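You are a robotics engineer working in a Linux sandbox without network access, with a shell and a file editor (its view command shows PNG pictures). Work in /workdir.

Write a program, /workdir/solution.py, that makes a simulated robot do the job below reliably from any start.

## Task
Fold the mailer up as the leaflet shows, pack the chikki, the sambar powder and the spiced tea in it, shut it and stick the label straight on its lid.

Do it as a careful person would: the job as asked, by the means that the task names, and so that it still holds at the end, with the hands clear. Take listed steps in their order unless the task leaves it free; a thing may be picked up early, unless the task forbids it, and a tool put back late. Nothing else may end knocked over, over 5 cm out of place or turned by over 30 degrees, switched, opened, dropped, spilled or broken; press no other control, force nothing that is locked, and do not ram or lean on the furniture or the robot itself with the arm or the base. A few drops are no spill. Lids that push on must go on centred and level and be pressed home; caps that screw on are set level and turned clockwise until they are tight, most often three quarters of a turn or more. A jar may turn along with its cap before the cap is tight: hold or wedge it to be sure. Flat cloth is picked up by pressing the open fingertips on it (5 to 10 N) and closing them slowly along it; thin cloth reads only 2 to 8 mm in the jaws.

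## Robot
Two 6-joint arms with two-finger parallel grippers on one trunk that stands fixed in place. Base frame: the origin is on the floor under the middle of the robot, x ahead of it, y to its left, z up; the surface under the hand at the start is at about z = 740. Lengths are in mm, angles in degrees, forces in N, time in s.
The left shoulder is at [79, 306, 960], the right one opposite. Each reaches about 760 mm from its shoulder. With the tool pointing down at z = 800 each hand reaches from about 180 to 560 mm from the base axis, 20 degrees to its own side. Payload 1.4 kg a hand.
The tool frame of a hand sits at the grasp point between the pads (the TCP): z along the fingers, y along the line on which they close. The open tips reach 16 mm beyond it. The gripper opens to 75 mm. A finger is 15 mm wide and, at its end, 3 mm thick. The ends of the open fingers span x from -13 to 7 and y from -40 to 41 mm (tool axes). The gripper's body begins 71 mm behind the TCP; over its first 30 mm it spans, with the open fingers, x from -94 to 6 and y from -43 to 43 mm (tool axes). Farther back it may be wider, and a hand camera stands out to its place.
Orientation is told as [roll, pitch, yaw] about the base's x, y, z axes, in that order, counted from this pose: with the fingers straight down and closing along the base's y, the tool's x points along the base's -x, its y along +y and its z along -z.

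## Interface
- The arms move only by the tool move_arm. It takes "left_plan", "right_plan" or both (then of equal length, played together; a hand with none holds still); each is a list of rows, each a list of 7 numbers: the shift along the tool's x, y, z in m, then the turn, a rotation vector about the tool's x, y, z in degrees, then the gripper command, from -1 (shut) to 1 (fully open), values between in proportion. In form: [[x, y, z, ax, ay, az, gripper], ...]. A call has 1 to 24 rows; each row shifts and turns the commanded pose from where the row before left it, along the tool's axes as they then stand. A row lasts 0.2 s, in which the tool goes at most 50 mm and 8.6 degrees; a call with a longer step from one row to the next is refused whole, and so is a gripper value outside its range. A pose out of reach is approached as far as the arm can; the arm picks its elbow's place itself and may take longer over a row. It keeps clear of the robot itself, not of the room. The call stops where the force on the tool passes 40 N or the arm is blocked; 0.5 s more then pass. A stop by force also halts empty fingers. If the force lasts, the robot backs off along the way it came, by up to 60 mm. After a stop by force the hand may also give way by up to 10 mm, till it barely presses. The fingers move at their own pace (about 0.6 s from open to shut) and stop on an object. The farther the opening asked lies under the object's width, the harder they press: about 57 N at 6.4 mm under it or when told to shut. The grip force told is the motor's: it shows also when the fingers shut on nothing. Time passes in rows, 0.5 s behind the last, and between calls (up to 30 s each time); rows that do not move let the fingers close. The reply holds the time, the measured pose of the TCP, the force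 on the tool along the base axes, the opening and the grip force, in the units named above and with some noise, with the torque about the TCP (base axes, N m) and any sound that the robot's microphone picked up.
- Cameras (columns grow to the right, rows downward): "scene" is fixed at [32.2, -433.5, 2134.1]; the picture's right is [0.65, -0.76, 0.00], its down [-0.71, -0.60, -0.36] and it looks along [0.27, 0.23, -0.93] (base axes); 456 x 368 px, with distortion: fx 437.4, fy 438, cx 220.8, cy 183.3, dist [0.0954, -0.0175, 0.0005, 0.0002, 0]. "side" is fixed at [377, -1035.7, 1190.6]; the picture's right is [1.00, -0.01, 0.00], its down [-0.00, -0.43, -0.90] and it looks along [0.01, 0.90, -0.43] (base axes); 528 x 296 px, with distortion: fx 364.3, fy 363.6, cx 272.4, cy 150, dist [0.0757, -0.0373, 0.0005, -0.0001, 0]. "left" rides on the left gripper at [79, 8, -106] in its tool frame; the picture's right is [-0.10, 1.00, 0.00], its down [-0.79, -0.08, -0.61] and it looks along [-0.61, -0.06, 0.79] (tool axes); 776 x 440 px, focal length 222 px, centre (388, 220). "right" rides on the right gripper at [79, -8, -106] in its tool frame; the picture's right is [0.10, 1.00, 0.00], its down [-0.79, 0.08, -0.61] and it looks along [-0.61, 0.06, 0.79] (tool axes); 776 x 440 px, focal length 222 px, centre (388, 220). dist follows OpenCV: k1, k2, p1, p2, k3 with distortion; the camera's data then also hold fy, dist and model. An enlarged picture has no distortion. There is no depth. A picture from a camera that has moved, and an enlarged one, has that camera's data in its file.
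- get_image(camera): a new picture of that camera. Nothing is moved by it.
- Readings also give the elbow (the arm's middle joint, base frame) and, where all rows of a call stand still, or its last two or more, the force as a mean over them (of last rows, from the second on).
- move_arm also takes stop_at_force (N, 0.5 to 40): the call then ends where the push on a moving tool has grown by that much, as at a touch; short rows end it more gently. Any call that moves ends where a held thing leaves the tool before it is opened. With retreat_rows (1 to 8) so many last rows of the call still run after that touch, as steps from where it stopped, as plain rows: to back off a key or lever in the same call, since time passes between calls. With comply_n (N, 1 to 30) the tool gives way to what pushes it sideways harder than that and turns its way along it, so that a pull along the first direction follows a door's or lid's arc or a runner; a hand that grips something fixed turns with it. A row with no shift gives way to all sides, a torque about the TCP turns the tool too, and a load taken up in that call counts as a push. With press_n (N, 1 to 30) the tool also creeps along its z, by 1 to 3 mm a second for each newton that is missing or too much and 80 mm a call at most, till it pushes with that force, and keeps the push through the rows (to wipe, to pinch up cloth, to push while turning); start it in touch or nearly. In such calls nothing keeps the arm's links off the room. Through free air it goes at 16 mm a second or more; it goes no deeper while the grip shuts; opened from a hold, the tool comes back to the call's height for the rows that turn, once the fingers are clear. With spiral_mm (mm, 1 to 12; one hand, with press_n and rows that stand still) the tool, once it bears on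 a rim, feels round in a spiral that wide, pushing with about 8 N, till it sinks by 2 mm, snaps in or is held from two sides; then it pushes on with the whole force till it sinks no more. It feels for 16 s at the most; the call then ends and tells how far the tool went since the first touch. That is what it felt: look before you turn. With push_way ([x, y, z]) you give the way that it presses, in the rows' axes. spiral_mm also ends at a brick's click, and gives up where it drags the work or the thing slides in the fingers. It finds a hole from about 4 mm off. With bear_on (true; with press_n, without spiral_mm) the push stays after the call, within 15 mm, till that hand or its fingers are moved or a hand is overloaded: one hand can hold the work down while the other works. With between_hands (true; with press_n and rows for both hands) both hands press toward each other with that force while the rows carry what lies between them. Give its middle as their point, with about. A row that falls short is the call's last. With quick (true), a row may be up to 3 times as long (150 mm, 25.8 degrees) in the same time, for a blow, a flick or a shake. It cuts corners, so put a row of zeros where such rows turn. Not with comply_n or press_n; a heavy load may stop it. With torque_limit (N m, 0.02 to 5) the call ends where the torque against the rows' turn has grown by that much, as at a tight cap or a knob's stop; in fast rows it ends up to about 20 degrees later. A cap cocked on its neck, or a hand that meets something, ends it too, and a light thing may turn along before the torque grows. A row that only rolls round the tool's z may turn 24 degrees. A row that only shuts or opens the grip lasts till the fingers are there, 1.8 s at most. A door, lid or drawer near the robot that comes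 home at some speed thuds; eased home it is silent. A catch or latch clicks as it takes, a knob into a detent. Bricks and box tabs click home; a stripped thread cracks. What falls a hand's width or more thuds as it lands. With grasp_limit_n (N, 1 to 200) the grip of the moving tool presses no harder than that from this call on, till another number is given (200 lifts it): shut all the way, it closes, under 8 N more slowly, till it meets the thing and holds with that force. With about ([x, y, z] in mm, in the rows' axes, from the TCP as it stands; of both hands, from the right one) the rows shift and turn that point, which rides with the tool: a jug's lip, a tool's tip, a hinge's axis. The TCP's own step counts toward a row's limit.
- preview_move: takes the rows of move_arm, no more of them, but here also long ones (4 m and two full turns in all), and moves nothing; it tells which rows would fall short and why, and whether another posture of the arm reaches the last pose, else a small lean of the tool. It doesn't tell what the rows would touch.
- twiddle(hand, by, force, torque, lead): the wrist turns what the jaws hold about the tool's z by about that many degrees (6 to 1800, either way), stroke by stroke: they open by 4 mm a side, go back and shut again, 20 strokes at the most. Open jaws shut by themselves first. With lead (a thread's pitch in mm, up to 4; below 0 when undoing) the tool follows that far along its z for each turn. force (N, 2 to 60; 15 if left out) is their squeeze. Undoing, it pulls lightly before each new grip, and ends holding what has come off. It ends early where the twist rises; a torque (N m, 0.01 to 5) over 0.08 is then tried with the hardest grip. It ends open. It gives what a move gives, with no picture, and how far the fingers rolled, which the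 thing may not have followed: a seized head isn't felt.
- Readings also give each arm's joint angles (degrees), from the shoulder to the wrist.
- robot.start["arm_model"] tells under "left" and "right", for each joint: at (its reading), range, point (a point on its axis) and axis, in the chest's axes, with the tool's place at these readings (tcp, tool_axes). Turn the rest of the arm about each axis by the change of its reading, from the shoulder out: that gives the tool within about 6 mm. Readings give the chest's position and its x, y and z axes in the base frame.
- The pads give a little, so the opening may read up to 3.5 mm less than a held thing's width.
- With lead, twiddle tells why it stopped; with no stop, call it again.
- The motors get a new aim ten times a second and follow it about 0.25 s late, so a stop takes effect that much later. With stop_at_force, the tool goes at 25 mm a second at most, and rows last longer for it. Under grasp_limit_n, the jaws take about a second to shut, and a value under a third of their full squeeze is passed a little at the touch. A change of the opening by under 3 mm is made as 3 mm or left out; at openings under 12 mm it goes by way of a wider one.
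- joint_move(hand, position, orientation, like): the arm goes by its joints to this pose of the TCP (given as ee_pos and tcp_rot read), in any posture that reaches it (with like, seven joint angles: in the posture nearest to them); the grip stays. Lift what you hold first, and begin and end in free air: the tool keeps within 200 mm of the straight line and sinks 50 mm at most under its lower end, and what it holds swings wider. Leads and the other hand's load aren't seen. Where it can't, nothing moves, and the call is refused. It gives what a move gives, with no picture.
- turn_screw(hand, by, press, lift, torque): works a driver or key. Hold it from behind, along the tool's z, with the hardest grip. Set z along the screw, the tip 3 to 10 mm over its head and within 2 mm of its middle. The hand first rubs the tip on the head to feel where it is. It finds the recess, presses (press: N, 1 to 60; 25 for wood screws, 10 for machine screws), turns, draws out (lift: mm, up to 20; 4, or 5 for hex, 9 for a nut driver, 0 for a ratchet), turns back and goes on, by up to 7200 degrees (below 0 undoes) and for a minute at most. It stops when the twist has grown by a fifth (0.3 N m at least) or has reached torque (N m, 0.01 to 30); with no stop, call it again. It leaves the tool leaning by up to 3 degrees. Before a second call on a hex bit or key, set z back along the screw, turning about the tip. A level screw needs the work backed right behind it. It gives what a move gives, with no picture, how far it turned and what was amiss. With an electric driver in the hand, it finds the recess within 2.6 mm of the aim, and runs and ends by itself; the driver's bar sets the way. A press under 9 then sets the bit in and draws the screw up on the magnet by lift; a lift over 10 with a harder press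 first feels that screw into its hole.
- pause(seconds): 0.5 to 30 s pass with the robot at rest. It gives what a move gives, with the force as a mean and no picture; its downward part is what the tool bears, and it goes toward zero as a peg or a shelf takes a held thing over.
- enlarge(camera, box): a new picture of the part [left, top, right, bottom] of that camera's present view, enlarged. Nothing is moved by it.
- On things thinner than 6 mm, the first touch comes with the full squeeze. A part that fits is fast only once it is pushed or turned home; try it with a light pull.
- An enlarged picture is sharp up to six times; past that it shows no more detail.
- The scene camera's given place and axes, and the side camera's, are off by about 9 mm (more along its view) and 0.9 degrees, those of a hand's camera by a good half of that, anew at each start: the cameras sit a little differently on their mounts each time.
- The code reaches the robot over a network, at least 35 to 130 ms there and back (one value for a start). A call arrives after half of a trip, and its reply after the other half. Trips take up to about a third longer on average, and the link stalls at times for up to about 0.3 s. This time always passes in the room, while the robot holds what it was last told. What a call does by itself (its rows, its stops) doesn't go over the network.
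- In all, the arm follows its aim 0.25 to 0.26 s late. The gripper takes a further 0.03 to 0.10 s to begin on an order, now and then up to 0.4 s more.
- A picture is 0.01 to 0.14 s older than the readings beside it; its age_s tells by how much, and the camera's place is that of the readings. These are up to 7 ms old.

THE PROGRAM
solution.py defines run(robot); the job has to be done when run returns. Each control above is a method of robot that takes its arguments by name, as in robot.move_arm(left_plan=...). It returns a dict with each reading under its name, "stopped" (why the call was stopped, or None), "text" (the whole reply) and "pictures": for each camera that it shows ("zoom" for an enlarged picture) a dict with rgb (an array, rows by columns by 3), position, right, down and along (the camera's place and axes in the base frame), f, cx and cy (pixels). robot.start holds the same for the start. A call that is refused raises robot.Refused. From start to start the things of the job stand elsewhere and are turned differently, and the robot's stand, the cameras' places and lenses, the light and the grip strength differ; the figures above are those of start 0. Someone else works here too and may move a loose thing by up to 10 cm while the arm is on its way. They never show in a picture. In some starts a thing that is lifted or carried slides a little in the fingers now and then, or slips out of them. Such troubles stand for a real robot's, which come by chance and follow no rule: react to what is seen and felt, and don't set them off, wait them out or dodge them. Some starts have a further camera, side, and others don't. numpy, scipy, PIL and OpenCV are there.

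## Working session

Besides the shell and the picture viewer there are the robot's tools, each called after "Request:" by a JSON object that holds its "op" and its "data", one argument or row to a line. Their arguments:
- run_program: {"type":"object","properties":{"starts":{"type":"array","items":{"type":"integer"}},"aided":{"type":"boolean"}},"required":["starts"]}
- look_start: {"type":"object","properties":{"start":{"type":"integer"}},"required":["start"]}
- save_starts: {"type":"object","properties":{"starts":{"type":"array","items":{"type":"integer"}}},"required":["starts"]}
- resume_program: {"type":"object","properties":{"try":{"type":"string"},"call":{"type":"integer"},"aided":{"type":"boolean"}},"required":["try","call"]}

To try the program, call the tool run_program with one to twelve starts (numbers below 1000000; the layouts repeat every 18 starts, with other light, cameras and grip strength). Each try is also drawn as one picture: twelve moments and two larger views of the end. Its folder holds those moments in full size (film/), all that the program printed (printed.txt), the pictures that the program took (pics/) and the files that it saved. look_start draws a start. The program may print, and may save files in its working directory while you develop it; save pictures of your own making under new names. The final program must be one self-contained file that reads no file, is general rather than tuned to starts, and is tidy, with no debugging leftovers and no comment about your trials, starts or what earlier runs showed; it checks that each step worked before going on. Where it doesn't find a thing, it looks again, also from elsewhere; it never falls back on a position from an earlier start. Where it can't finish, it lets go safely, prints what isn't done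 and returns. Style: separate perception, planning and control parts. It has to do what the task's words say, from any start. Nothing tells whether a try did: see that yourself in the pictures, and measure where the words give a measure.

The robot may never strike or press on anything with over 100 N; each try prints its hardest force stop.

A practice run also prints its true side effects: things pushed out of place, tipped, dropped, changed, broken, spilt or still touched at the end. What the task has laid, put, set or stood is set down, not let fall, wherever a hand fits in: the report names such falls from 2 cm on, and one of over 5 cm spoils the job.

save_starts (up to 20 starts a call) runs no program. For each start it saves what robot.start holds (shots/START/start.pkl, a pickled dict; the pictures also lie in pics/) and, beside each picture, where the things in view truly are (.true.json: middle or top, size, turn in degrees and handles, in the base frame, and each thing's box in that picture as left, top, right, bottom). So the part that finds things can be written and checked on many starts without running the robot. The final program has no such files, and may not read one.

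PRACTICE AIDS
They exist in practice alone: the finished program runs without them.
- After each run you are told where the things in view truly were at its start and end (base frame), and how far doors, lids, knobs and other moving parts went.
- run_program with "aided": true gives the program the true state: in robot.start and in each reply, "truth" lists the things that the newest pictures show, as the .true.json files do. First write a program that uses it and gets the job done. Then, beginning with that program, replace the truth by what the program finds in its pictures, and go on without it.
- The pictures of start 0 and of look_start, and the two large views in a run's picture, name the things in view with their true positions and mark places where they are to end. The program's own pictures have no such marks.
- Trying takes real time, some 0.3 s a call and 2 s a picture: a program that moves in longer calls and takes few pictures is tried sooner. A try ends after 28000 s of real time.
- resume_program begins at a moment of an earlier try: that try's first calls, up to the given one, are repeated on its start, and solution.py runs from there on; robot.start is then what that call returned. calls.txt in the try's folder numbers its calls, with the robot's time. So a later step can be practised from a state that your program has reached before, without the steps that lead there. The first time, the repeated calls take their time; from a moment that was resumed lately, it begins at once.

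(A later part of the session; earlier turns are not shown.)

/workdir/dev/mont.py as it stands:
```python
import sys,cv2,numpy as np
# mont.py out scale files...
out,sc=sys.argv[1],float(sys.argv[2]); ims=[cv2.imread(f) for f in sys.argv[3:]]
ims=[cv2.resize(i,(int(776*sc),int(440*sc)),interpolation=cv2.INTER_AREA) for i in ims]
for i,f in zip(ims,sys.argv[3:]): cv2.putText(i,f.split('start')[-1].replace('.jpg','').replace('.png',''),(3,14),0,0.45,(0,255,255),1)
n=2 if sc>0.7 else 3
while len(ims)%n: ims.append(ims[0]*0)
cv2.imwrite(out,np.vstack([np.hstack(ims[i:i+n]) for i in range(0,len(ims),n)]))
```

View /workdir/viz/m117b.png

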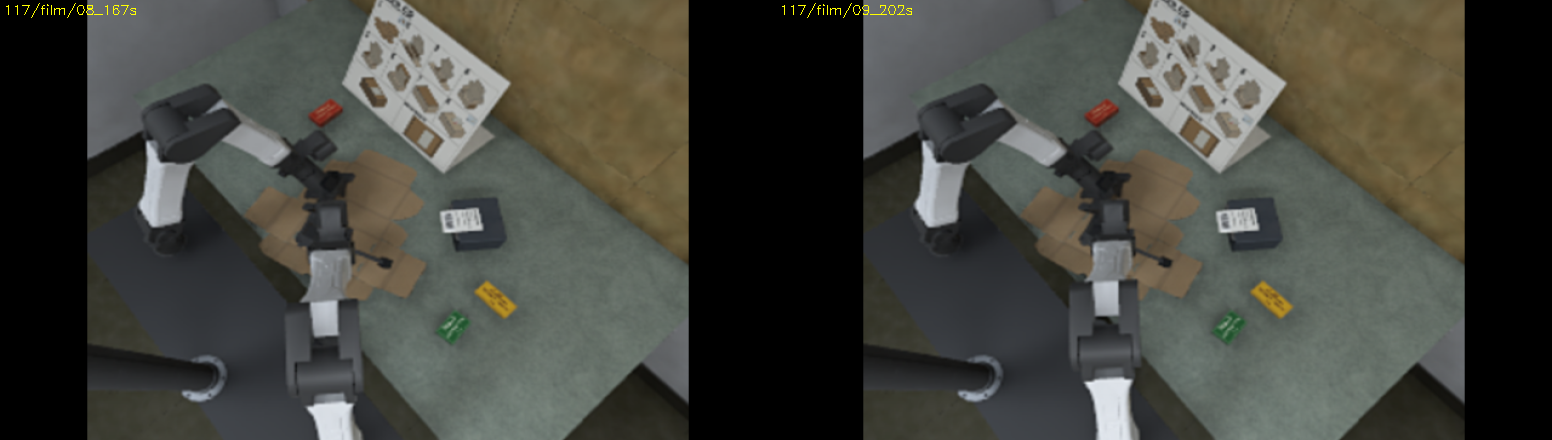

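View /workdir/viz/m122.png

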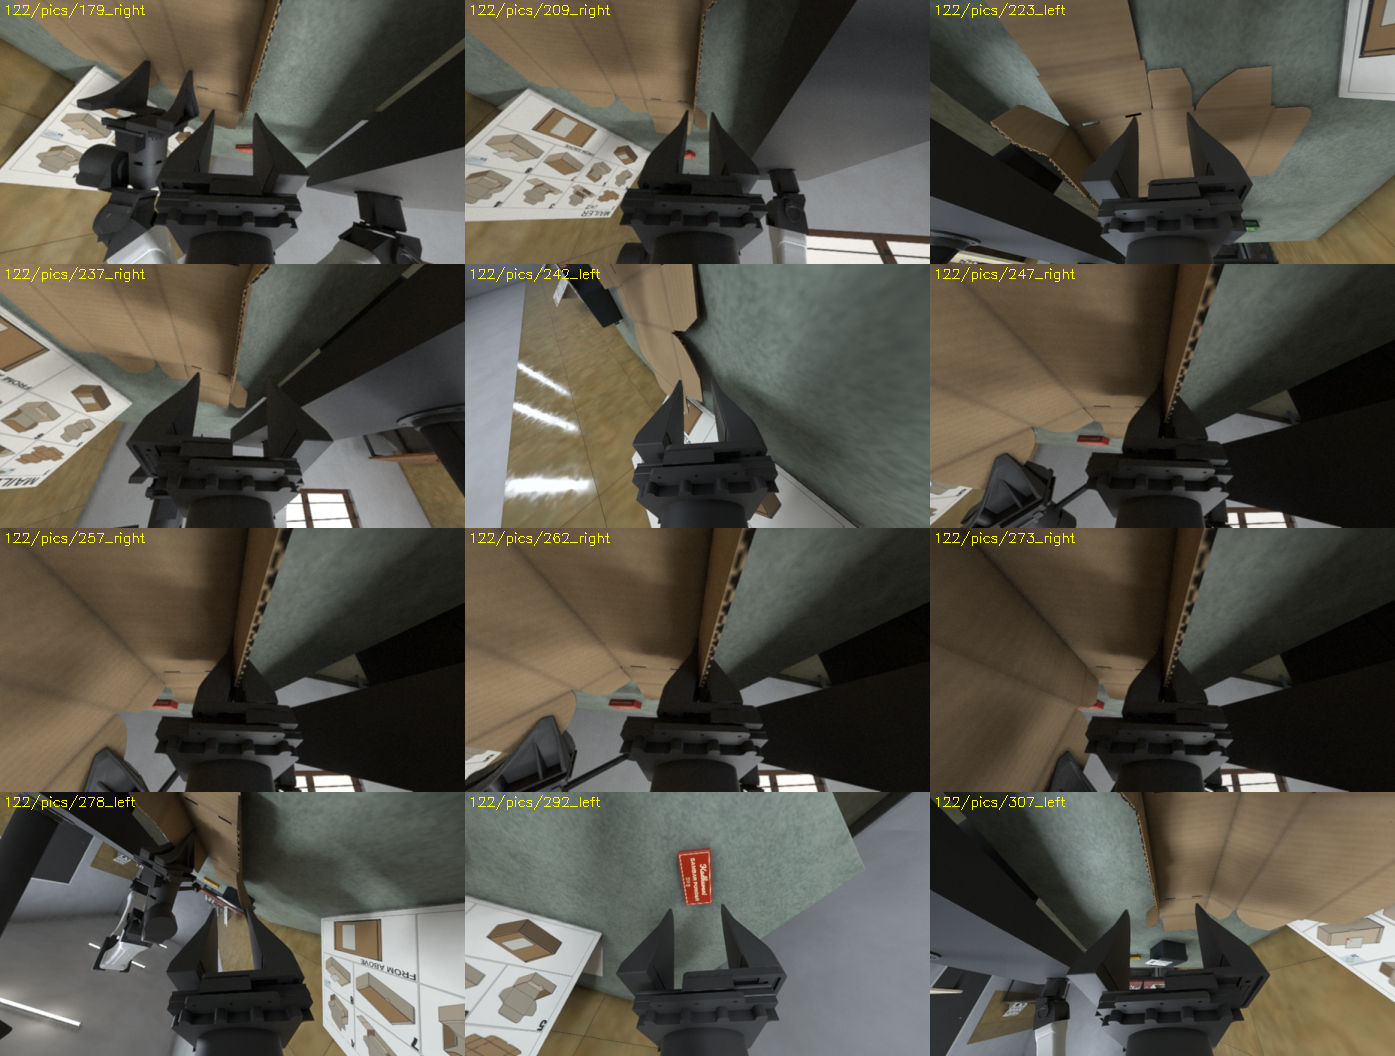

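View /workdir/viz/m119.png

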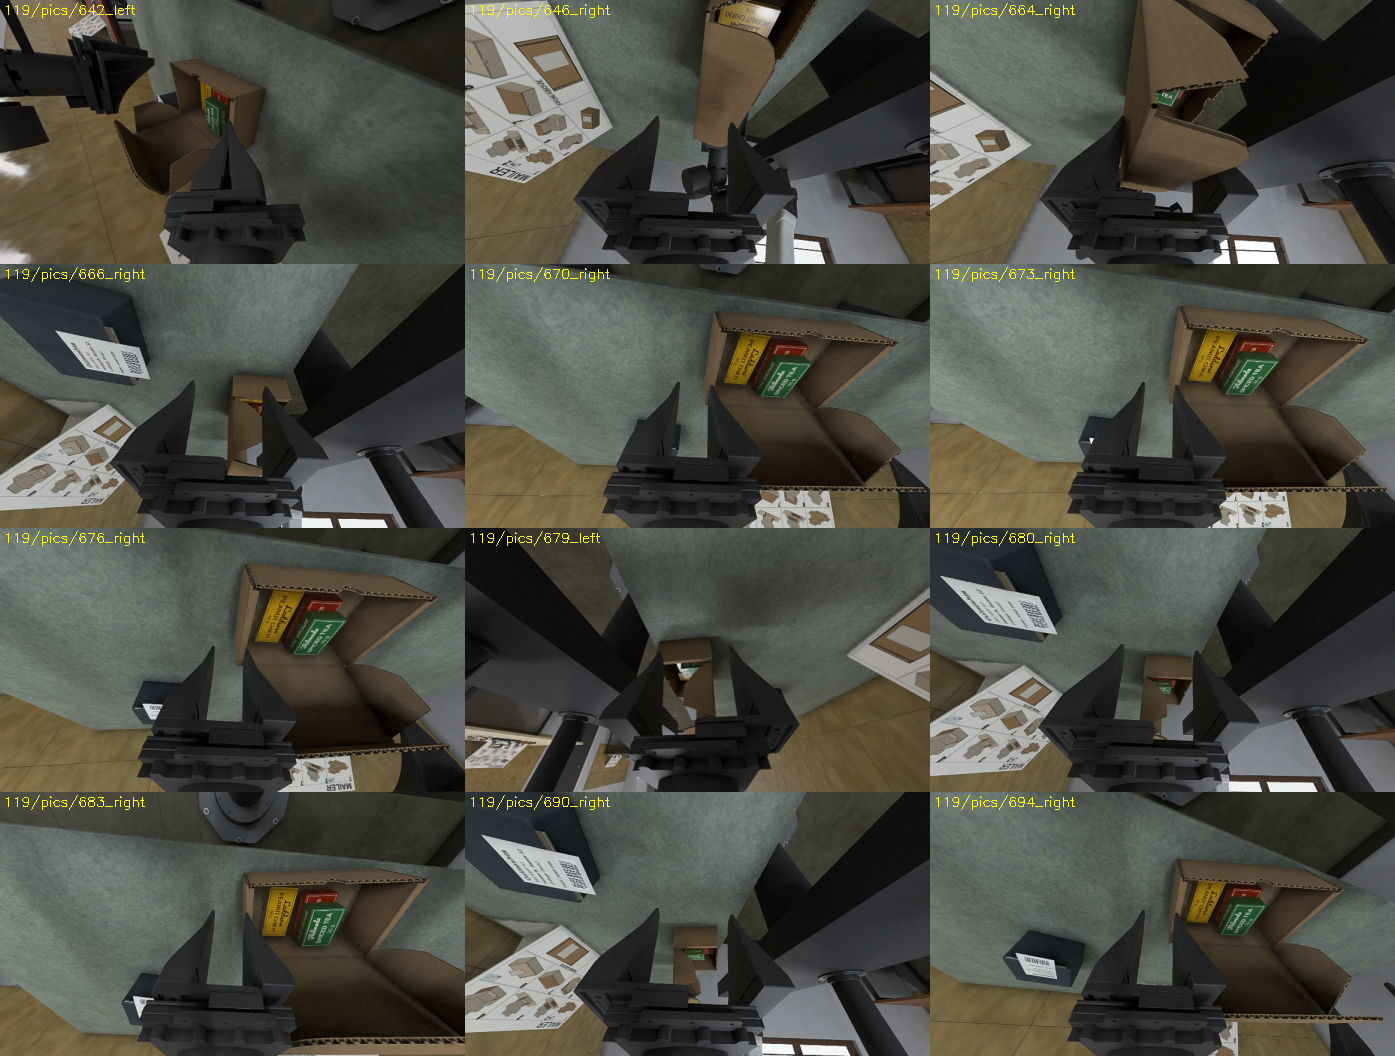

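```bash
cd /workdir; python3 dev/mont.py viz/m122.png 0.6 runs/099_start122/pics/{282_left,296_right,303_right,315_left,321_right,331_right,337_left,349_right,364_left,378_left,400_left,413_right}.png; python3 dev/mont.py viz/m119.png 0.6 runs/099_start119/pics/{613_right,624_right,630_right,638_right,640_left,697_right,704_left,705_right,711_left,719_right,734_right,742_right}.png; cat parts/38_scene* | sed -n 1,175p
```

```text
# ============================================================================
# Perception: the whole scene, kept up to date by looks
# ============================================================================

class Shot:
    """A picture of a hand's camera, with the arm's posture at the time."""

    def __init__(self, picture, hand):
        self.view, self.hand = View(picture), hand
        self.q = hand.linkage.solve(camera_pose(picture) @ inverse(hand.errors.mount))[0]

    def camera(self):
        return self.hand.errors.true_tcp(self.q) @ self.hand.errors.true_mount()

    def colours(self):
        return Colours(self.view, self.camera())


class Scene:
    """The mailer's pose and crease angles, the other things, and the arms' own errors."""

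    def __init__(self, robot, hands):
        self.robot, self.hands = robot, hands
        self.belief = Belief([hand.errors for hand in hands])
        self.frame, self.angles, self.palettes = np.eye(4), {}, {}
        self.ground = self.feeder = self.leaflet = self.label = None
        self.surveyed, self.label_margin = False, 10
        self.cartons, self.packed = {}, set()  # the blocks of those on the table; the names of those in the box
        self.doubts = {}  # for each side wall whose tabs weren't heard to click, the shape that it may spring to
        self.place_mailer(pose((400, 40, 740), rot(EZ * -90)), 300, 90)

    def fixed(self):
        """The blocks that stay where they are: the feeder with its label's free end, then the leaflet."""
        if self.feeder is None:
            return []
        size = FEEDER + (4, 34, 4) + self.label_margin * vec(0.6, 1, 0.8)
        feeder = Block(self.feeder @ pose((0, -15 - self.label_margin / 2, 0)), size)
        return [feeder, self.leaflet] if self.leaflet else [feeder]

    def blocks(self, but=None):
        return self.fixed() + [block for name, block in self.cartons.items() if name != but]

    def neighbours(self, name):
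        """The blocks round a carton, with the room under the label's free end left open."""
        label = Block(self.feeder @ LABEL_ON_FEEDER @ pose((0, 0, -8)), LABEL + (14, 14, 16))
        return [Block(self.feeder, FEEDER + 4), label] + self.blocks(but=name)[1:]

    def publish(self):
        self.frame[:] = self.belief.frame
        self.angles.update(self.belief.angles)
        for hand in self.hands:
            hand.rebase()

    def place_mailer(self, frame, shift, turn):
        self.belief.assume([0, 1, 3], [*frame[:2, 3], heading(frame[:, 0])], [shift, shift, turn])
        self.publish()

    def expect(self, angles, spread, shift=2.0):
        """Takes in what a manoeuvre should have done, and that it may have shifted the mailer."""
        for name, angle in angles.items():
            self.belief.expect(name, angle, spread)
        self.belief.loosen(shift, shift / 2.5)
        self.publish()

    def lock(self, angles):
        for name, angle in angles.items():
            self.belief.lock(name, angle)
        self.publish()

    def expect_lid(self, back, slope, others):
        """Takes in what a hand that holds the lid tells: roughly the back wall's angle, better the lid's own slope."""
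        belief, indices = self.belief, [self.belief.index(name) for name in ("back", "lid")]
        belief.assume(indices, [back, slope - back], [8, 10])
        belief.observe(lambda: vec(belief.values[indices].sum()), vec(slope), 3.0, indices)
        self.expect(others, 4, 1.5)

    def snap(self, hand):
        shot = Shot(self.robot.get_image(camera=hand.name)["pictures"][hand.name], hand)
        view, hand.q = shot.view, shot.q
        self.belief.new_posture(hand.errors, shot.q)
        into_view = inverse(shot.camera())
        for each in self.hands:
            view.hide(apply(into_view, each.balls()), RADII)
        if hand in self.palettes:
            view.table, view.card = self.palettes[hand]
        else:
            seen = apply(into_view, np.mgrid[300:600:8, -450:450:8, 740:741].reshape(3, -1).T)
            view.learn_table(view.at(view.project(seen[view.shows(seen)])))
        return shot

    # ---- the mailer

    def refit(self, shot, start, prepare, rounds=8, scatter=None):
        """A fit from a changed belief: its evidence, its quality, its number of edge points, and its state."""
        belief = self.belief
        belief.values[:], belief.covariance = start[0], start[1].copy()
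        prepare()
        fit = Fit(belief, shot.view, shot.hand.errors, shot.camera)
        fit.learn_card()
        if scatter is not None:
            fit.scatter(scatter)
        fit.refine(1 if scatter is None else 0.6, rounds)
        matches = fit.sketch().matches()
        fit.accept()
        return ((matches - 0.4).sum(), matches.sum() / (len(matches) + 5), len(matches),
                (belief.values.copy(), belief.covariance))

    def fit(self, shot, guesses=()):
        """Fits the mailer to a shot; tells whether it was found, or None if too little of it should show.

        guesses: other crease angles that a manoeuvre may have left, if it failed.
        """
        belief, chance = self.belief, np.random.default_rng(0)
        start = belief.values.copy(), belief.covariance.copy()

        def suppose(guess):
            for name, angle in guess.items():
                belief.expect(name, angle, 8)

        def loosen():
            local = belief.part[shot.hand.errors][Errors.LOCAL]
            belief.loosen(5, 1.5, 6)
            belief.covariance[local, local] += vec(0.5, 0.5, 0.5, 2, 2, 2) ** 2

        def seek():
            search = Fit(belief, shot.view, shot.hand.errors, shot.camera)
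            belief.assume([0, 1, 3], search.locate(belief.values[3] + np.r_[-36:37:4], 130), [12, 12, 4])

        _, quality, count, state = best = self.refit(shot, start, lambda: None)
        if guesses:
            other = max((self.refit(shot, start, lambda: suppose(guess)) for guess in guesses), key=first)
            _, quality, count, state = other if other[0] > best[0] + 4 and other[1] > best[1] + 0.01 else best
        for index, prepare in enumerate([loosen, seek] + [loosen] * 6):
            if quality > (0.55 if index else 0.68) or count < 30:
                break
            _, better, points, found = self.refit(shot, start, prepare, 14, chance if index > 1 else None)
            if better - 0.12 > quality and points > count / 2:
                quality, state = better - 0.12, found
        belief.values[:], belief.covariance = state if quality > 0.38 else start
        self.publish()
        return None if count < 60 and quality <= 0.38 else bool(quality > 0.38)

    def seek_mailer(self, shots, yaws, reach):
        """Finds the mailer anew in shots from above; tells whether it did."""
        belief = self.belief
        start = belief.values.copy(), belief.covariance.copy()
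        for lead in shots:
            belief.values[:], belief.covariance = start[0], start[1].copy()
            place = Fit(belief, lead.view, lead.hand.errors, lead.camera).locate(yaws, reach)
            belief.assume([0, 1, 3], place, [25, 25, 5])
            if all(self.fit(shot) for shot in sorted(shots, key=lambda shot: shot is not lead)):
                for shot in shots:
                    self.palettes.setdefault(shot.hand, (shot.view.table, shot.view.card))
                return True
        belief.values[:], belief.covariance = start
        self.publish()
        return False

    def look(self, hand, guesses=()):
        """Brings all up to date from a hand's camera; tells as fit does."""
        self.shot = shot = self.snap(hand)
        self.belief.loosen(0.3, 0.1, 1.2)
        both = [{**self.doubts[1], **self.doubts[-1], "back": 72}] if len(self.doubts) > 1 else []
        found = self.fit(shot, [*guesses, *self.doubts.values(), *both])
        if self.ground is not None:
            self.watch_things(shot.colours())
        return found

    def learn_fingertips(self, hand, shots):
        """Sets a camera's place on its hand right by where the open fingertips show."""
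        view, tips = shots[0].view, [(5.7, side * 39.5, 16) for side in SIDES]

        def pixels():
```

View /workdir/viz/m122.png

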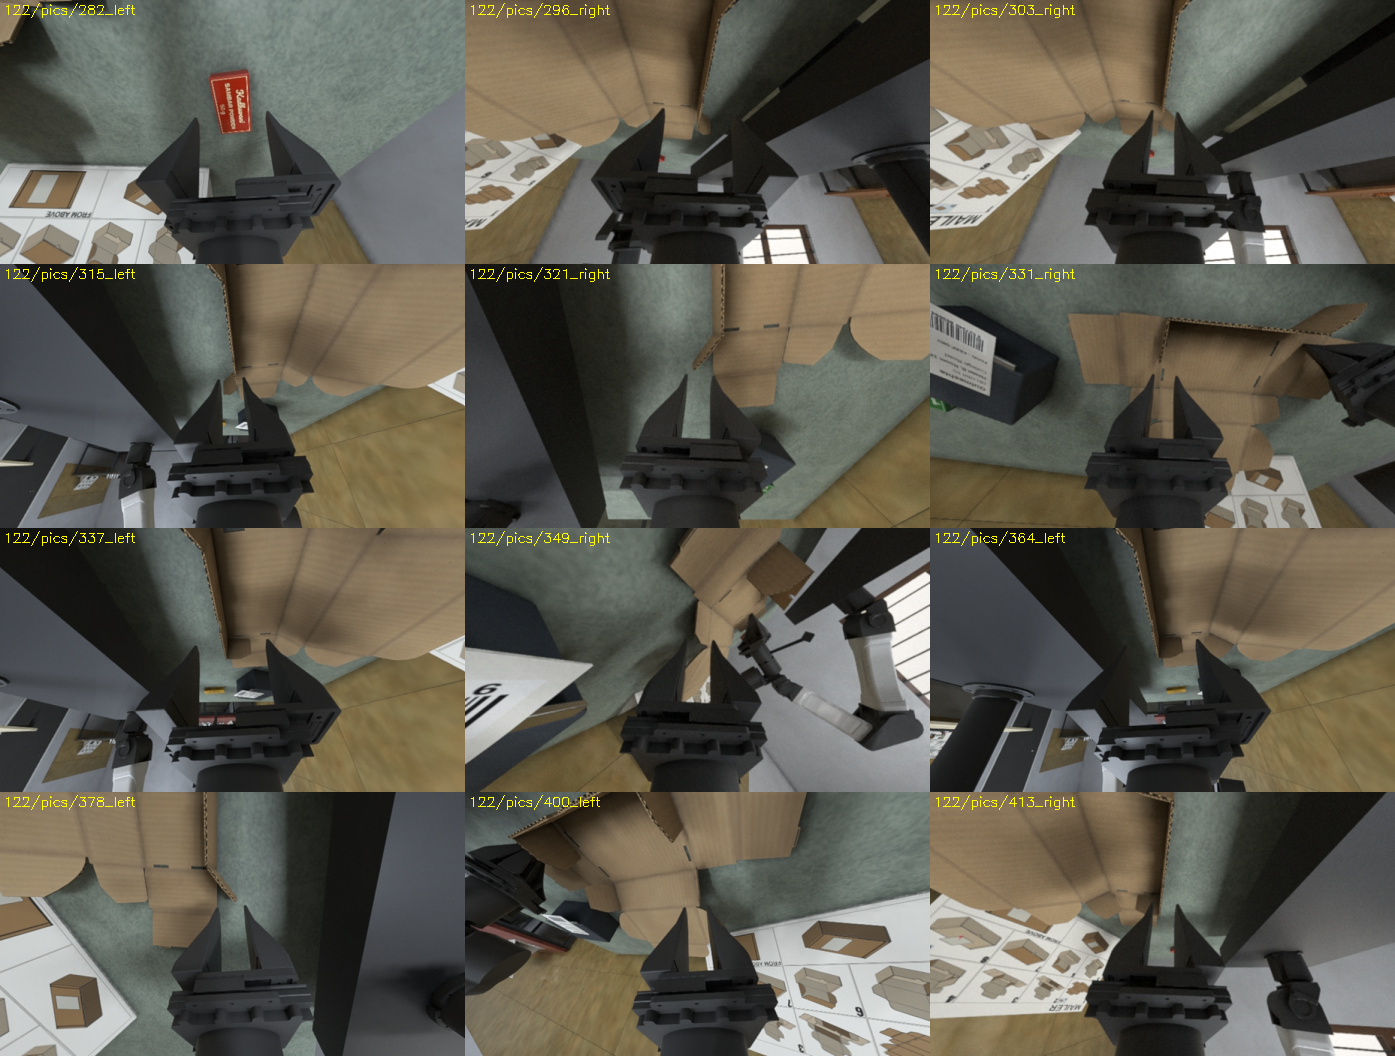

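View /workdir/viz/m119.png

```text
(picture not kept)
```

```bash
cd /workdir; cat parts/34_belief*; cat build.sh; ls dev
```

```text
# ============================================================================
# Perception: what is known of the mailer and of the robot's own errors
# ============================================================================

class Belief:
    """A Kalman filter over the mailer's place, its crease angles and the errors of each camera's pose."""

    FOLDS = slice(4, 4 + len(NAMES))

    def __init__(self, eyes):
        """eyes: for each camera an object with the values of its errors and their SPREAD."""
        spreads = [np.r_[100, 100, 6, 50, np.full(len(NAMES), 0.3)]] + [eye.SPREAD for eye in eyes]
        ends = np.cumsum([len(spread) for spread in spreads])
        self.values, self.covariance = np.zeros(ends[-1]), np.diag(np.concatenate(spreads) ** 2)
        self.values[2] = 740
        self.give = np.array([0.2 if name == "base" or name[0] == "top" else 1 for name in NAMES])  # of each crease
        self.part = {eye: np.arange(start, end) for eye, start, end in zip(eyes, ends, ends[1:])}
        for eye, part in self.part.items():
            eye.values = self.values[part[0]:part[-1] + 1]

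    @property
    def frame(self):
        return pose(self.values[:3], rot(EZ * self.values[3]))

    @property
    def angles(self):
        return dict(zip(NAMES, self.values[self.FOLDS].tolist()))

    def index(self, name):
        return self.FOLDS.start + NAMES.index(name)

    def spread(self, name):
        return np.sqrt(self.covariance[self.index(name), self.index(name)])

    def assume(self, index, value, spread):
        self.values[index] = value
        self.covariance[index], self.covariance[:, index] = 0, 0
        self.covariance[index, index] = np.square(spread)

    def expect(self, name, angle, spread):
        self.assume(self.index(name), angle, spread)

    def lock(self, name, angle):
        """Takes in that a crease can't move any more."""
        self.expect(name, angle, 1)
        self.give[NAMES.index(name)] = 0

    def loosen(self, shift=0.0, turn=0.0, folds=0.0):
        """Allows for what may have moved unseen."""
        added = np.r_[shift, shift, 0, turn, folds * self.give] ** 2
        self.covariance[np.diag_indices(len(added))] += added

    def new_posture(self, errors, q):
        local, kept = self.part[errors][errors.LOCAL], 0.97 * errors.likeness(q)
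        self.values[local] *= kept
        self.covariance[local] *= kept
        self.covariance[:, local] *= kept
        self.covariance[local, local] += (1 - kept ** 2) * errors.SPREAD[errors.LOCAL] ** 2
        errors.posture = q

    def slopes(self, measure, indices):
        """How a function of the belief changes with each of these values."""
        start = measure()
        result = np.zeros((len(start), len(self.values)))
        for index in indices:
            self.values[index] += 0.01
            result[:, index] = (measure() - start) / 0.01
            self.values[index] -= 0.01
        return result

    def observe(self, measure, seen, noise, indices):
        """Takes in that a function of the belief was seen to have this value."""
        prior, information = self.values.copy(), np.diag(np.broadcast_to(noise, len(seen)) ** -2.0)
        for _ in range(3):
            slopes = self.slopes(measure, indices)
            across = self.covariance @ slopes.T
            surprise = seen - measure() + slopes @ (self.values - prior)
            self.values[:] = prior + across @ np.linalg.solve(slopes @ across + np.linalg.inv(information), surprise)
        self.settle(slopes, information)

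    def settle(self, slopes, information):
        """Narrows the covariance by what a measurement told."""
        across = self.covariance @ slopes.T
        self.covariance -= across @ np.linalg.solve(np.eye(len(slopes)) + information @ slopes @ across,
                                                    information @ across.T)
        self.covariance = (self.covariance + self.covariance.T) / 2


class Fit:
    """Bends the belief till its sketch of the mailer lies on the edges in one picture."""

    NOISE = 2.0  # pixels; well above the scatter, since neighbouring points err alike

    def __init__(self, belief, view, eye, camera):
        """camera: a function that gives the camera's pose in the base frame as now believed."""
        self.belief, self.view, self.camera = belief, view, camera
        self.prior = belief.values.copy()
        start = inverse(camera()) @ belief.frame
        rigid = belief.slopes(lambda: difference(start, inverse(camera()) @ belief.frame),
                              np.r_[0:4, belief.part[eye]])
        self.slopes = np.vstack([rigid, np.eye(len(self.prior))[belief.FOLDS]])
        self.across = belief.covariance @ self.slopes.T
        self.information = np.zeros((len(self.slopes),) * 2)

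    def sketch(self):
        return Sketch(self.view, inverse(self.belief.frame) @ self.camera(), self.belief.angles)

    def learn_card(self):
        frames = all_placed(self.belief.angles)[BLANK.panel_at(BLANK.inside)]
        points = np.einsum("nij,nj->ni", frames[:, :3, :3], BLANK.inside) + frames[:, :3, 3]
        seen = apply(inverse(self.camera()) @ self.belief.frame, points)
        self.view.learn_card(self.view.at(self.view.project(seen[self.view.shows(seen)])))

    def refine(self, width=1.0, rounds=8):
        """Draws each edge point to the edges near it, the likelier the harder, while the search narrows."""
        values, spread = self.belief.values, self.slopes @ self.across
        search, same = spread * width ** 2, np.eye(len(spread))
        for _ in range(rounds):
            sketch = self.sketch()
            if len(sketch.pixels) < 10:
                return
            slopes, start = sketch.slopes, self.slopes @ (values - self.prior)
            variance = np.minimum(dot(slopes @ search, slopes), 25 ** 2) + 0.6
            offsets, strengths = sketch.edges(min(2.5 * np.sqrt(variance.max()) + 2, 60))
            change = start
            for _ in range(3):
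                misses = offsets - (slopes @ (change - start))[:, None]
                chances = strengths * np.exp(-0.5 * misses ** 2 / variance[:, None])
                total = chances.sum(1) + 1e-9
                targets = dot(chances, offsets) / total + slopes @ start
                weights = total / (total + 0.15) * np.minimum(total, 1) ** 0.3 / (self.NOISE ** 2 + 2 * variance)
                self.information = slopes.T @ (slopes * weights[:, None])
                pull = np.linalg.solve(same + self.information @ spread, slopes.T @ (weights * targets))
                change = spread @ pull
            values[:] = self.prior + self.across @ pull
            search = 0.35 * search + 0.65 * width * np.linalg.solve(same + spread @ self.information, spread)

    def locate(self, yaws, reach):
        """Moves the believed mailer to where its outline best covers the card-coloured part of the table."""
        belief, cell = self.belief, 6
        frame, camera = belief.frame, self.camera()
        count = int(reach / cell) + 60
        ground = np.mgrid[-count:count + 1, -count:count + 1].transpose(1, 2, 0) * cell + frame[:2, 3]
        seen = apply(inverse(camera), np.dstack([ground, np.full(ground.shape[:2], frame[2, 3])]))
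        evidence = (self.view.cardness(self.view.at(self.view.project(seen))) - 0.5) * self.view.shows(seen)
        frames, found = all_placed(belief.angles), []
        for yaw in yaws:
            shadow = np.zeros((121, 121), np.uint8)
            for place, panel in zip(frames, PANELS.values()):
                corners = apply(pose(frame[:3, 3], rot(EZ * yaw)) @ place, np.insert(panel.outline, 2, CARD, 1))
                rays = corners - camera[:3, 3]
                cast_on = camera[:3, 3] + rays * (frame[2, 3] - camera[2, 3]) / np.minimum(rays[:, 2:], -20)
                cv2.fillPoly(shadow, [np.int32((cast_on - frame[:3, 3])[:, 1::-1] / cell + 60.5)], 1)
            pattern = 2 * np.float32(shadow) - cv2.dilate(shadow, np.ones((11, 11)))
            _, score, _, where = cv2.minMaxLoc(cv2.matchTemplate(np.float32(evidence), pattern, cv2.TM_CCORR))
            found.append((score, *ground[where[1] + 60, where[0] + 60], yaw))
        return max(found)[1:]

    def scatter(self, chance):
        """Starts from a belief drawn at random, to get out of a wrong fit."""
        root = np.linalg.cholesky(self.slopes @ self.across + 1e-6 * np.eye(len(self.slopes)))
        self.belief.values[:] += 0.6 * self.across @ np.linalg.solve(root.T, chance.normal(size=len(root)))

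    def accept(self):
        self.belief.settle(self.slopes, self.information)
#!/bin/bash
# usage: build.sh [extra files appended]
cd /workdir; cat parts/*.py "$@" > solution.py; python3 -c "import ast;ast.parse(open('solution.py').read())"
W.pkl
base0.py
cal1.py
cal2.py
cal3.py
cal4.py
ck.py
dry.py
e1.py
e2.py
ed.py
exp_common.py
h.py
kin.py
l.sh
labelchk.py
lag.py
last.sh
levers.py
log.py
mk.sh
mkstart.py
mont.py
off.py
off2.py
op.sh
ops.py
ops_old.py
p1.py
p2.py
p3.py
p4.py
places.py
rep.py
rolls.py
s10.py
sh.sh
shots.py
state.py
stiff.py
t1.py
t10.py
t11.py
t12.py
t13.py
t14.py
t15.py
t2.py
t3.py
t4.py
t5.py
t6.py
t7.py
t8.py
t9.py
t_scene.py
truth.py
viz.py
x_block.py
x_body.py
x_go.py
x_rest.py
x_roll.py
x_stress.py
x_var.py
```

```bash
cd /workdir; cat dev/ed.py; grep -n "def spring_back" -A12 parts/*.py | cut -c1-160; grep -n "def between" -A5 parts/*.py| cut -c1-160; grep -n "def inside" -A6 parts/*.py| cut -c1-160; grep -n "CELL" parts/36*.py | head -3; cat dev/log.py | head -90; cat dev/shots.py; cat dev/mk.sh; grep -n "class Shut" -A62 parts/44*.py
```

```text
def sub(f,a,b,n=1):
    p='/workdir/'+(f if '/' in f else 'parts/'+[x for x in __import__('os').listdir('/workdir/parts') if x.startswith(f)][0]); s=open(p).read()
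    assert s.count(a)>=1,(f,a[:70]); assert n==0 or s.count(a)==n,(f,s.count(a),a[:70]); open(p,'w').write(s.replace(a,b))
def between(f,a,b,new):
    p='/workdir/'+(f if '/' in f else 'parts/'+[x for x in __import__('os').listdir('/workdir/parts') if x.startswith(f)][0]); s=open(p).read()
    assert s.count(a)==1,(f,s.count(a),a); i=s.index(a); j=s.index(b,i+len(a)) if b else len(s); open(p,'w').write(s[:i]+new+s[j:])
parts/42_aims.py:80:def spring_back(angle):
parts/42_aims.py-81-    """The angle at which a crease comes to rest after being held at this one."""
parts/42_aims.py-82-    return 0.635 * (angle - 10.6)
parts/42_aims.py-83-
parts/42_aims.py-84-
parts/42_aims.py-85-def shortfall(angle, top):
parts/42_aims.py-86-    """If a fold to a top angle has left a crease a little too open, how much farther the next one is to go."""
parts/42_aims.py-87-    return np.clip((spring_back(top) + 1 - angle) / 0.635, 0, 8) * (angle > 0.7 * spring_back(top))
parts/42_aims.py-88-
parts/42_aims.py-89-
parts/42_aims.py-90-def between(angles, target, parts):
parts/42_aims.py-91-    """Shapes on the way from some crease angles to a target."""
parts/42_aims.py-92-    return [{name: angles[name] + (angle - angles[name]) * part for name, angle in target.items()} for part in parts]
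parts/42_aims.py:90:def between(angles, target, parts):
parts/42_aims.py-91-    """Shapes on the way from some crease angles to a target."""
parts/42_aims.py-92-    return [{name: angles[name] + (angle - angles[name]) * part for name, angle in target.items()} for part in parts]
parts/42_aims.py-93-
parts/42_aims.py-94-
parts/42_aims.py-95-class Manoeuvre:
parts/36_things.py:134:    def inside(self, points):
parts/36_things.py-135-        """How far behind the table's front edge these points lie."""
parts/36_things.py-136-        return apply(inverse(self.edge), points)[..., 0]
parts/36_things.py-137-
parts/36_things.py-138-    def spot(self, sights, name, height, width, near=None):
parts/36_things.py-139-        """The place on the table that shows most of a thing's colour."""
parts/36_things.py-140-        seen = sum(each.at(self.points + EZ * height, each.like[name]) for each in sights) * self.on_table
119:    CELL, DEPTH = 6, 620
120:    GRID = np.mgrid[60:960:CELL, -750:750:CELL].transpose(1, 2, 0).astype(float)
129:        self.bare = cv2.distanceTransform(np.pad(bare, 1), cv2.DIST_L2, 5)[1:-1, 1:-1] * self.CELL


# ---------------------------------------------------------------- development logging
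import pickle, time, traceback
np.set_printoptions(precision=1,suppress=True,linewidth=200)
LOGF=open('log.txt','w'); DATA=[]; TANG={}; TRUE={}; CREW=[None]; RB=[None]; FAKE=False; STOP_AFTER=None
def P(*a): print(*a,file=LOGF,flush=True)
_print=print
def print(*a,**k):
    if k: return _print(*a,**k)
    _print('!!! #%d'%RB[0].n,*a,file=LOGF,flush=True); NT[0]+=1
    if NT[0]>MAXT: raise Halt()
GUARD=False; NT=[0]; MAXT=9; MAXCLOCK=1600
class Halt(BaseException): pass
TNAMES={'mailer front wall':'front','mailer back wall':'back','mailer lid':'lid','mailer tuck flap':'flap'}
for s_,w_ in ((1,'right'),(-1,'left')):
    TNAMES.update({f'mailer {w_} front ear':('front ear',s_),f'mailer {w_} back ear':('back ear',s_),f'mailer {w_} outer wall':('outer',s_),f'mailer {w_} wall top':('top',s_),f'mailer {w_} inner wall':('inner',s_),f'mailer {w_} lid wing':('wing',s_),f'mailer {w_} wing':('wing',s_)})
def short(k): return k if isinstance(k,str) else ''.join(str(w)[0] for w in k[0].split())+('+-'[k[1]<0] if k[0]!='thing' else str(k[1]))
def xyz(F): return '(%.0f %.0f %.0f)'%(F[0,3],F[1,3],heading(F[:,0]))
class Count:
    def __init__(s,robot): s.r,s.n,s.start,s.Refused,s.clock=robot,0,robot.start,robot.Refused,0; s.upd(robot.start)
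    def upd(s,r):
        s.clock=r.get('clock',s.clock)
        for t in r.get('truth',[]):
            TRUE[t['name']]=t
            if t['name'] in TNAMES and 'now' in t: TANG[TNAMES[t['name']]]=t['now']
    def __getattr__(s,k):
        def f(**a):
            if s.clock>MAXCLOCK: raise Halt()
            s.n+=1; r=getattr(s.r,k)(**a); s.upd(r)
            if r.get('stopped'): P('#%d'%s.n,'STOP',k,[x for x in a if 'plan' in x],r['stopped'][:150])
            for l in r.get('text','').split('\n'):
                if 'heard' in l or 'now the measured' in l: P('#%d'%s.n,'TEXT',l[:150])
            return r
        return f
def shape(names=None):
    c=CREW[0]; t=TRUE.get('mailer'); o='E'+xyz(c.frame)+(' T(%.0f %.0f %.0f t%s)'%(*t['centre'][:2],t['yaw'],t['tilt']) if t else '')
    return o+' '+' '.join('%s=%d/%d'%(short(k),round(v),round(TANG.get(k,0))) for k,v in c.angles.items() if (k in names if names is not None else abs(v)>2.5 or abs(TANG.get(k,0))>2.5) or abs(v-TANG.get(k,v))>7)
def thing(n):
    t=TRUE.get(n); return '%s T(%.0f %.0f %.0f y%.0f t%s)'%(n[:6],*t['centre'],t['yaw'],t.get('tilt')) if t else ''
def brief(v):
    if isinstance(v,tuple): return '('+','.join(map(brief,v))+')'
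    if isinstance(v,np.ndarray) and v.shape==(3,3): return 't%d>%d,c%d'%(round(np.degrees(np.arccos(np.clip(-v[2,2],-1,1)))),round(heading(-v[:,2])),round(heading(v[:,0])))
    if isinstance(v,np.ndarray) and v.shape==(4,4): return xyz(v)
    return str(v)
def limits(m,F,blocks,other):
    o=[]
    for a,ch in m.stages():
        q,mar=m.hand.errors.reading_for(a.into(F).tcp); d=Room(F,{**m.angles,**ch},blocks,other,m.touched).eases(arm_balls(m.hand.errors,q,a.gap),m.working); lim=Linkage.LIMITS
        j=np.minimum(q-lim[:,0],lim[:,1]-q); d['J%d'%(j.argmin()+1) if j.min()<=mar+0.01 else 'reach']=(mar-3)/11; n=min(d,key=d.get); o.append('%.1f%s'%(d[n],short(n)))
    return ' '.join(o)
def wrap_(owner,name,after=None,before=None):
    f=getattr(owner,name) if owner else globals()[name]
    def g(*a,**k):
        if before: before(*a,**k)
        r=f(*a,**k)
        if after: after(r,*a,**k)
        return r
    setattr(owner,name,g) if owner else globals().__setitem__(name,g)
def arg(x): return x.name[0].upper() if isinstance(x,Hand) else short(x) if isinstance(x,(str,tuple)) and len(x) and isinstance(x[0],str) else type(x).__name__ if isinstance(x,Manoeuvre) else ''
for n_ in 'survey calibrate seek_carton pick_up set_down shove drag start_panel fold_front fold_back fold_ear raise_side roll_side tuck_side draw_tabs_in free_finger seek_feeder seat_side fold_on_lid roll_wing shut_lid take_label lay_label smooth_label stick_label'.split():
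    wrap_(None,n_,before=lambda c,*a,n=n_,**k:P('== #%d t%.0f cpu%.0f'%(RB[0].n,RB[0].clock,time.process_time()),n,*[arg(x) for x in a]),
          after=lambda r,c,*a,n=n_,**k:P('   ->',*([thing('label')] if 'label' in n else [thing(x) for x in CARTONS] if n in('pick_up','set_down','seek_carton') else [shape()])))
wrap_(None,'survey',after=lambda r,c:P('   things',*['%s%s %s'%(n[:6],xyz(b.frame),thing(n)) for n,b in c.scene.cartons.items()],'feeder',xyz(c.scene.feeder),thing('label feeder'),'edge',xyz(c.scene.ground.edge),'leaflet',c.scene.leaflet and xyz(c.scene.leaflet.frame)))
wrap_(None,'choose_place',after=lambda r,st,*a:remoteness(r,a[0])>1 and P('   place',xyz(r),*['%s%s %.2f'%(type(m).__name__[:6],m.hand.name[0].upper(),e) for x in st for e,m in [best_of(x,r,a[3])] if e<0.6]))
wrap_(None,'plan_shove',after=lambda r,h,F,*a:P('   plan_shove',r and (xyz(F@r[0].move),[(n.spot[:2],brief(n.variant)) for n in r])))
wrap_(None,'best_of',after=lambda r,ms,F,bl:isinstance(r[1],Carry) and P('   carry',r[1].hand.name[0].upper(),'%.2f'%r[0],brief(r[1].variant),limits(r[1],F,bl,None)))
wrap_(None,'plan_stick',after=lambda r,h,F,a,s,bl,t:P('   plan_stick',r.hand.name,r.variant,limits(r,F,bl,None)))
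wrap_(None,'route',after=lambda r,*a,**k:r[1]<12 and P('   route room %.0f'%r[1],len(r[0])))
wrap_(Crew,'choose',after=lambda r,c,m,o=None:P('   choose',type(m).__name__,m.hand.name[0].upper(),'%.2f'%r,brief(m.variant),limits(m,c.frame,c.scene.blocks(),o) if r<0.6 else ''))
wrap_(Crew,'recover',after=lambda r,c:P('   recovered',shape()))
wrap_(Crew,'park',before=lambda c,h,*a:P('   park',h.name[0].upper()))
wrap_(Crew,'__init__',after=lambda r,c,*a:CREW.__setitem__(0,c))
wrap_(Crew,'grip',after=lambda r,c,h,*a,**k:P('   #%d grip %.1f'%(RB[0].n,h.gap)))
def went(r,c,h,*aims,**k):
    e=c.miss(h,aims[-1]); F=np.array(c.motion.reply[h.name+'_wrist_force'])@c.frame[:3,:3]
    P('     #%d go %s'%(RB[0].n,h.name[0].upper()),aims[-1].place,'e',e,'trim',h.trim,'F',F,'g%.1f'%h.gap+('/%.0f'%c.motion.reply[h.name+'_grip_force'] if h.gap<25 and h.aim.gap<h.gap else ''),' '.join('%s=%d'%(short(k),round(v)) for k,v in TANG.items() if abs(v-LAST.get(k,0))>1.5)); LAST.update({k:v for k,v in TANG.items() if abs(v-LAST.get(k,0))>1.5})
LAST={}
wrap_(Crew,'go',after=went)
def before_fit(s,shot,guesses=()):
    DATA.append(dict(n=RB[0].n,cam=shot.hand.name,values=s.belief.values.copy(),cov=np.float32(s.belief.covariance),postures=[h.errors.posture for h in s.hands],q=[h.q for h in s.hands],gaps=[h.gap for h in s.hands],palettes={h.name:v for h,v in s.palettes.items()},guesses=list(guesses),ang=dict(TANG),truth=dict(TRUE)))
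    s.was=apply(inverse(s.frame)@shot.hand.tcp,(0,0,16))
def after_fit(r,s,shot,guesses=()):
    sk=Fit(s.belief,shot.view,shot.hand.errors,shot.camera).sketch(); m_=sk.matches(); s.quality,s.points=m_.sum()/(len(m_)+5),len(m_)
    P('    #%d look %s %s q%.2f/%d'%(RB[0].n,shot.hand.name[0].upper(),r,s.quality,s.points),'d',apply(inverse(s.frame)@shot.hand.tcp,(0,0,16))-s.was,shape(guesses[0] if guesses else ()))
    im=np.clip(shot.view.rgb,0,255).astype(np.uint8).copy()
    for p,q in zip(sk.pixels,sk.matches()): cv2.circle(im,(int(p[0]*4),int(p[1]*4)),4,(0,255,0) if q>.4 else (255,0,0),-1,shift=2)
    cv2.putText(im,'%d %s %.2f'%(RB[0].n,shot.hand.name,s.quality),(5,430),0,0.6,(255,255,0),2); cv2.imwrite('look_%04d_%s.jpg'%(RB[0].n,shot.hand.name[0]),im[...,::-1])
wrap_(Scene,'fit',after=after_fit,before=before_fit)
wrap_(Scene,'find_carton',after=lambda r,s,sg,n,*a,**k:P('    find',r,n,xyz(s.cartons[n].frame) if n in s.cartons else 'BOX'*bool(r),thing(n)))
exec(open('dev/ck.py').read())
import re
def replay(run,n):
    """The crew and the shot of look n, with the belief as it was just after."""
    D=pickle.load(open(f'runs/{run}/data.pkl','rb')); i=max(k for k,d in enumerate(D) if d['n']==n); d=D[i]; nx=D[min(i+1,len(D)-1)]
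    ck=max(k for k in (int(re.findall(r'ck_(\d+)',f)[0]) for f in glob.glob(f'runs/{run}/ck_[0-9]*.pkl')) if k<=n)
    c=restore(run,ck); b=c.scene.belief; h=getattr(c,d['cam']); k=c.hands.index(h)
    b.values[:]=d['values']; b.covariance=np.float64(d['cov'])
    for e,p,q,g in zip(c.hands,d['postures'],d['q'],d['gaps']): e.errors.posture,e.q,e.gap=p,q,g
    cam=h.linkage.forward(d['q'][k])@h.errors.mount
    f=min(glob.glob(f'runs/{run}/pics/*_{h.name}.json'),key=lambda f:np.linalg.norm(json.load(open(f))['position']-cam[:3,3]))
    pic=json.load(open(f)); pic['rgb']=cv2.imread(f[:-4]+'png')[...,::-1]
    shot=Shot(pic,h); v=shot.view; iv=inverse(shot.camera())
    for e in c.hands: v.hide(apply(iv,e.balls()),RADII)
    v.table,v.card=d['palettes'][h.name]; c.scene.publish(); c.scene.shot=shot; c.truth=d['truth']; c.guesses=d['guesses']; c.ang=d['ang']
    return c,shot
def xyz(F): return '(%.0f %.0f %.0f y%.0f)'%(*F[:3,3],heading(F[:,0]))
#!/bin/bash
# mk.sh run call : build for a resume at that checkpoint ; mk.sh : build for a fresh start
cd /workdir
if [ -n "$1" ]; then python3 -c "
import base64,glob
f=glob.glob('runs/$1*/state_$2.pkl')[0]; open('dev/state.py','w').write('STATE=%r\n'%base64.b64encode(open(f,'rb').read()))"; ./build.sh dev/state.py dev/h.py dev/ops.py dev/e2.py
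else ./build.sh dev/h.py dev/ops.py dev/e2.py; fi
454:class Shut(Manoeuvre):
455-    """Brings the lid down with one fingertip on its back, while the other keeps the flap aimed into the box."""
456-
457-    touched, working = ("flap", "lid", "front"), 70
458-    # the lid's angle, the flap's, where the fingertip is on the flap, the hand's pitch
459-    WAY = [(14, 104, 43, 5), (28, 104, 43, 8), (42, 106, 43, 10), (52, 113, 43, 12), (58, 113, 42, 12),
460-           (64, 113, 39, 12), (71, 109, 32, 12)]
461-
462-    def variants(self):
463-        return itertools.product((0, -15 * self.side), (0, 10 * self.side, 20 * self.side), (0, 180))
464-
465-    def clip(self, lid, flap, reach, pitch, slack=0, off=0, load=1.0):
466-        """slack: how far the finger at the lid's back stays off it."""
467-        (x, lean, camera), shape, rest = self.variant, {"back": 90, "lid": lid, "flap": flap}, self.angles["flap"]
468-        lid_frame, flap_frame, rotation = placed("lid", shape), placed("flap", shape), stance(camera, lean, pitch)
469-        normal, hinge = lid_frame[:3, 2], vec(x, 59, 64.2)
470-        finger = np.sign(rotation[:, 1] @ normal)
471-        tip, across = apply(flap_frame, (x, 236.6 + reach, -off)), finger * rotation[:, 1]
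472-        gap = min(75, (tip - lid_frame[:3, 3]) @ normal / (across @ normal) + slack)
473-        on_flap = flap_frame[:3, 2] * 290 * np.clip((flap - rest) / (0.6 * rest + 11), 0, 1) / reach
474-        missing = np.interp(lid, (0, 12), (0, 300)) - cross(tip - hinge, on_flap)[0]
475-        on_lid = max(missing / cross(tip - across * gap - hinge, normal)[0], 0) * np.interp(slack, (0, 14), (1, 0))
476-        on = (0, finger * (gap / 2 + np.interp(flap, (70, 130), (2.5, 0))), 16)
477-        return Aim(tip, rotation, gap, on, load * (on_flap + normal * on_lid) * (1, 0.15, 0.8))
478-
479-    def ready(self, off):
480-        return self.clip(self.angles["lid"], self.angles["flap"], 43, 5, 50, off, 0)
481-
482-    def way(self):
483-        """Aims, each with the lid's and the flap's angle, till the flap is within the front wall."""
484-        lid = self.angles["lid"]
485-        moments = [(lid + 3, max(85, self.angles["flap"]), 43, 2, 40), (max(lid, 6), 100, 43, 3, 8)]
486-        moments += [each for each in self.WAY if each[0] > min(lid, 45)]
487-        return [(self.clip(*each), {"lid": each[0], "flap": each[1]}) for each in moments]
488-
489-    def press(self, lid, along, load, off=0):
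490-        """One fingertip on the lid's back, so far from its hinge."""
491-        (x, lean, camera), frame = self.variant, placed("lid", {"back": 90, "lid": lid})
492-        rotation = stance(camera, lean, np.interp(lid, (70, 90), (15, 0)))
493-        return Aim(apply(frame, (x, 121.7 + along, -off)), rotation, 75, (0, np.sign(rotation[1, 1]) * 39, 16),
494-                   frame[:3, 2] * load * 355 / along)
495-
496-    def stages(self):
497-        closing = [(self.ready(14), {})] + self.way() if self.angles["lid"] < 62 else []
498-        return closing + [(self.press(lid, 90, 0), {"lid": lid, "flap": 92}) for lid in (75, 90)]
499-
500-
501-# ============================================================================
502-# Planning: the manoeuvres with the cartons and the label
503-# ============================================================================
504-
505-# x and height at which each carton lies in the box, well clear of the wings that slide down beside the walls
506-BERTHS = {"chikki": (38, 0), "sambar powder": (-19, 0), "spiced tea": (-19, 22)}
507-LABEL_ON_LID = pose((17, 0, WALL_TOP))  # a little to the right, as on the leaflet
508-
509-
510-def within_box(frame):
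511-    return (np.abs(frame[:2, 3]) < (85, 50)).all()
512-
513-
514-def berths(name):
515-    """The poses at which a carton may be let go in the box."""
516-    x, level = BERTHS[name]
```

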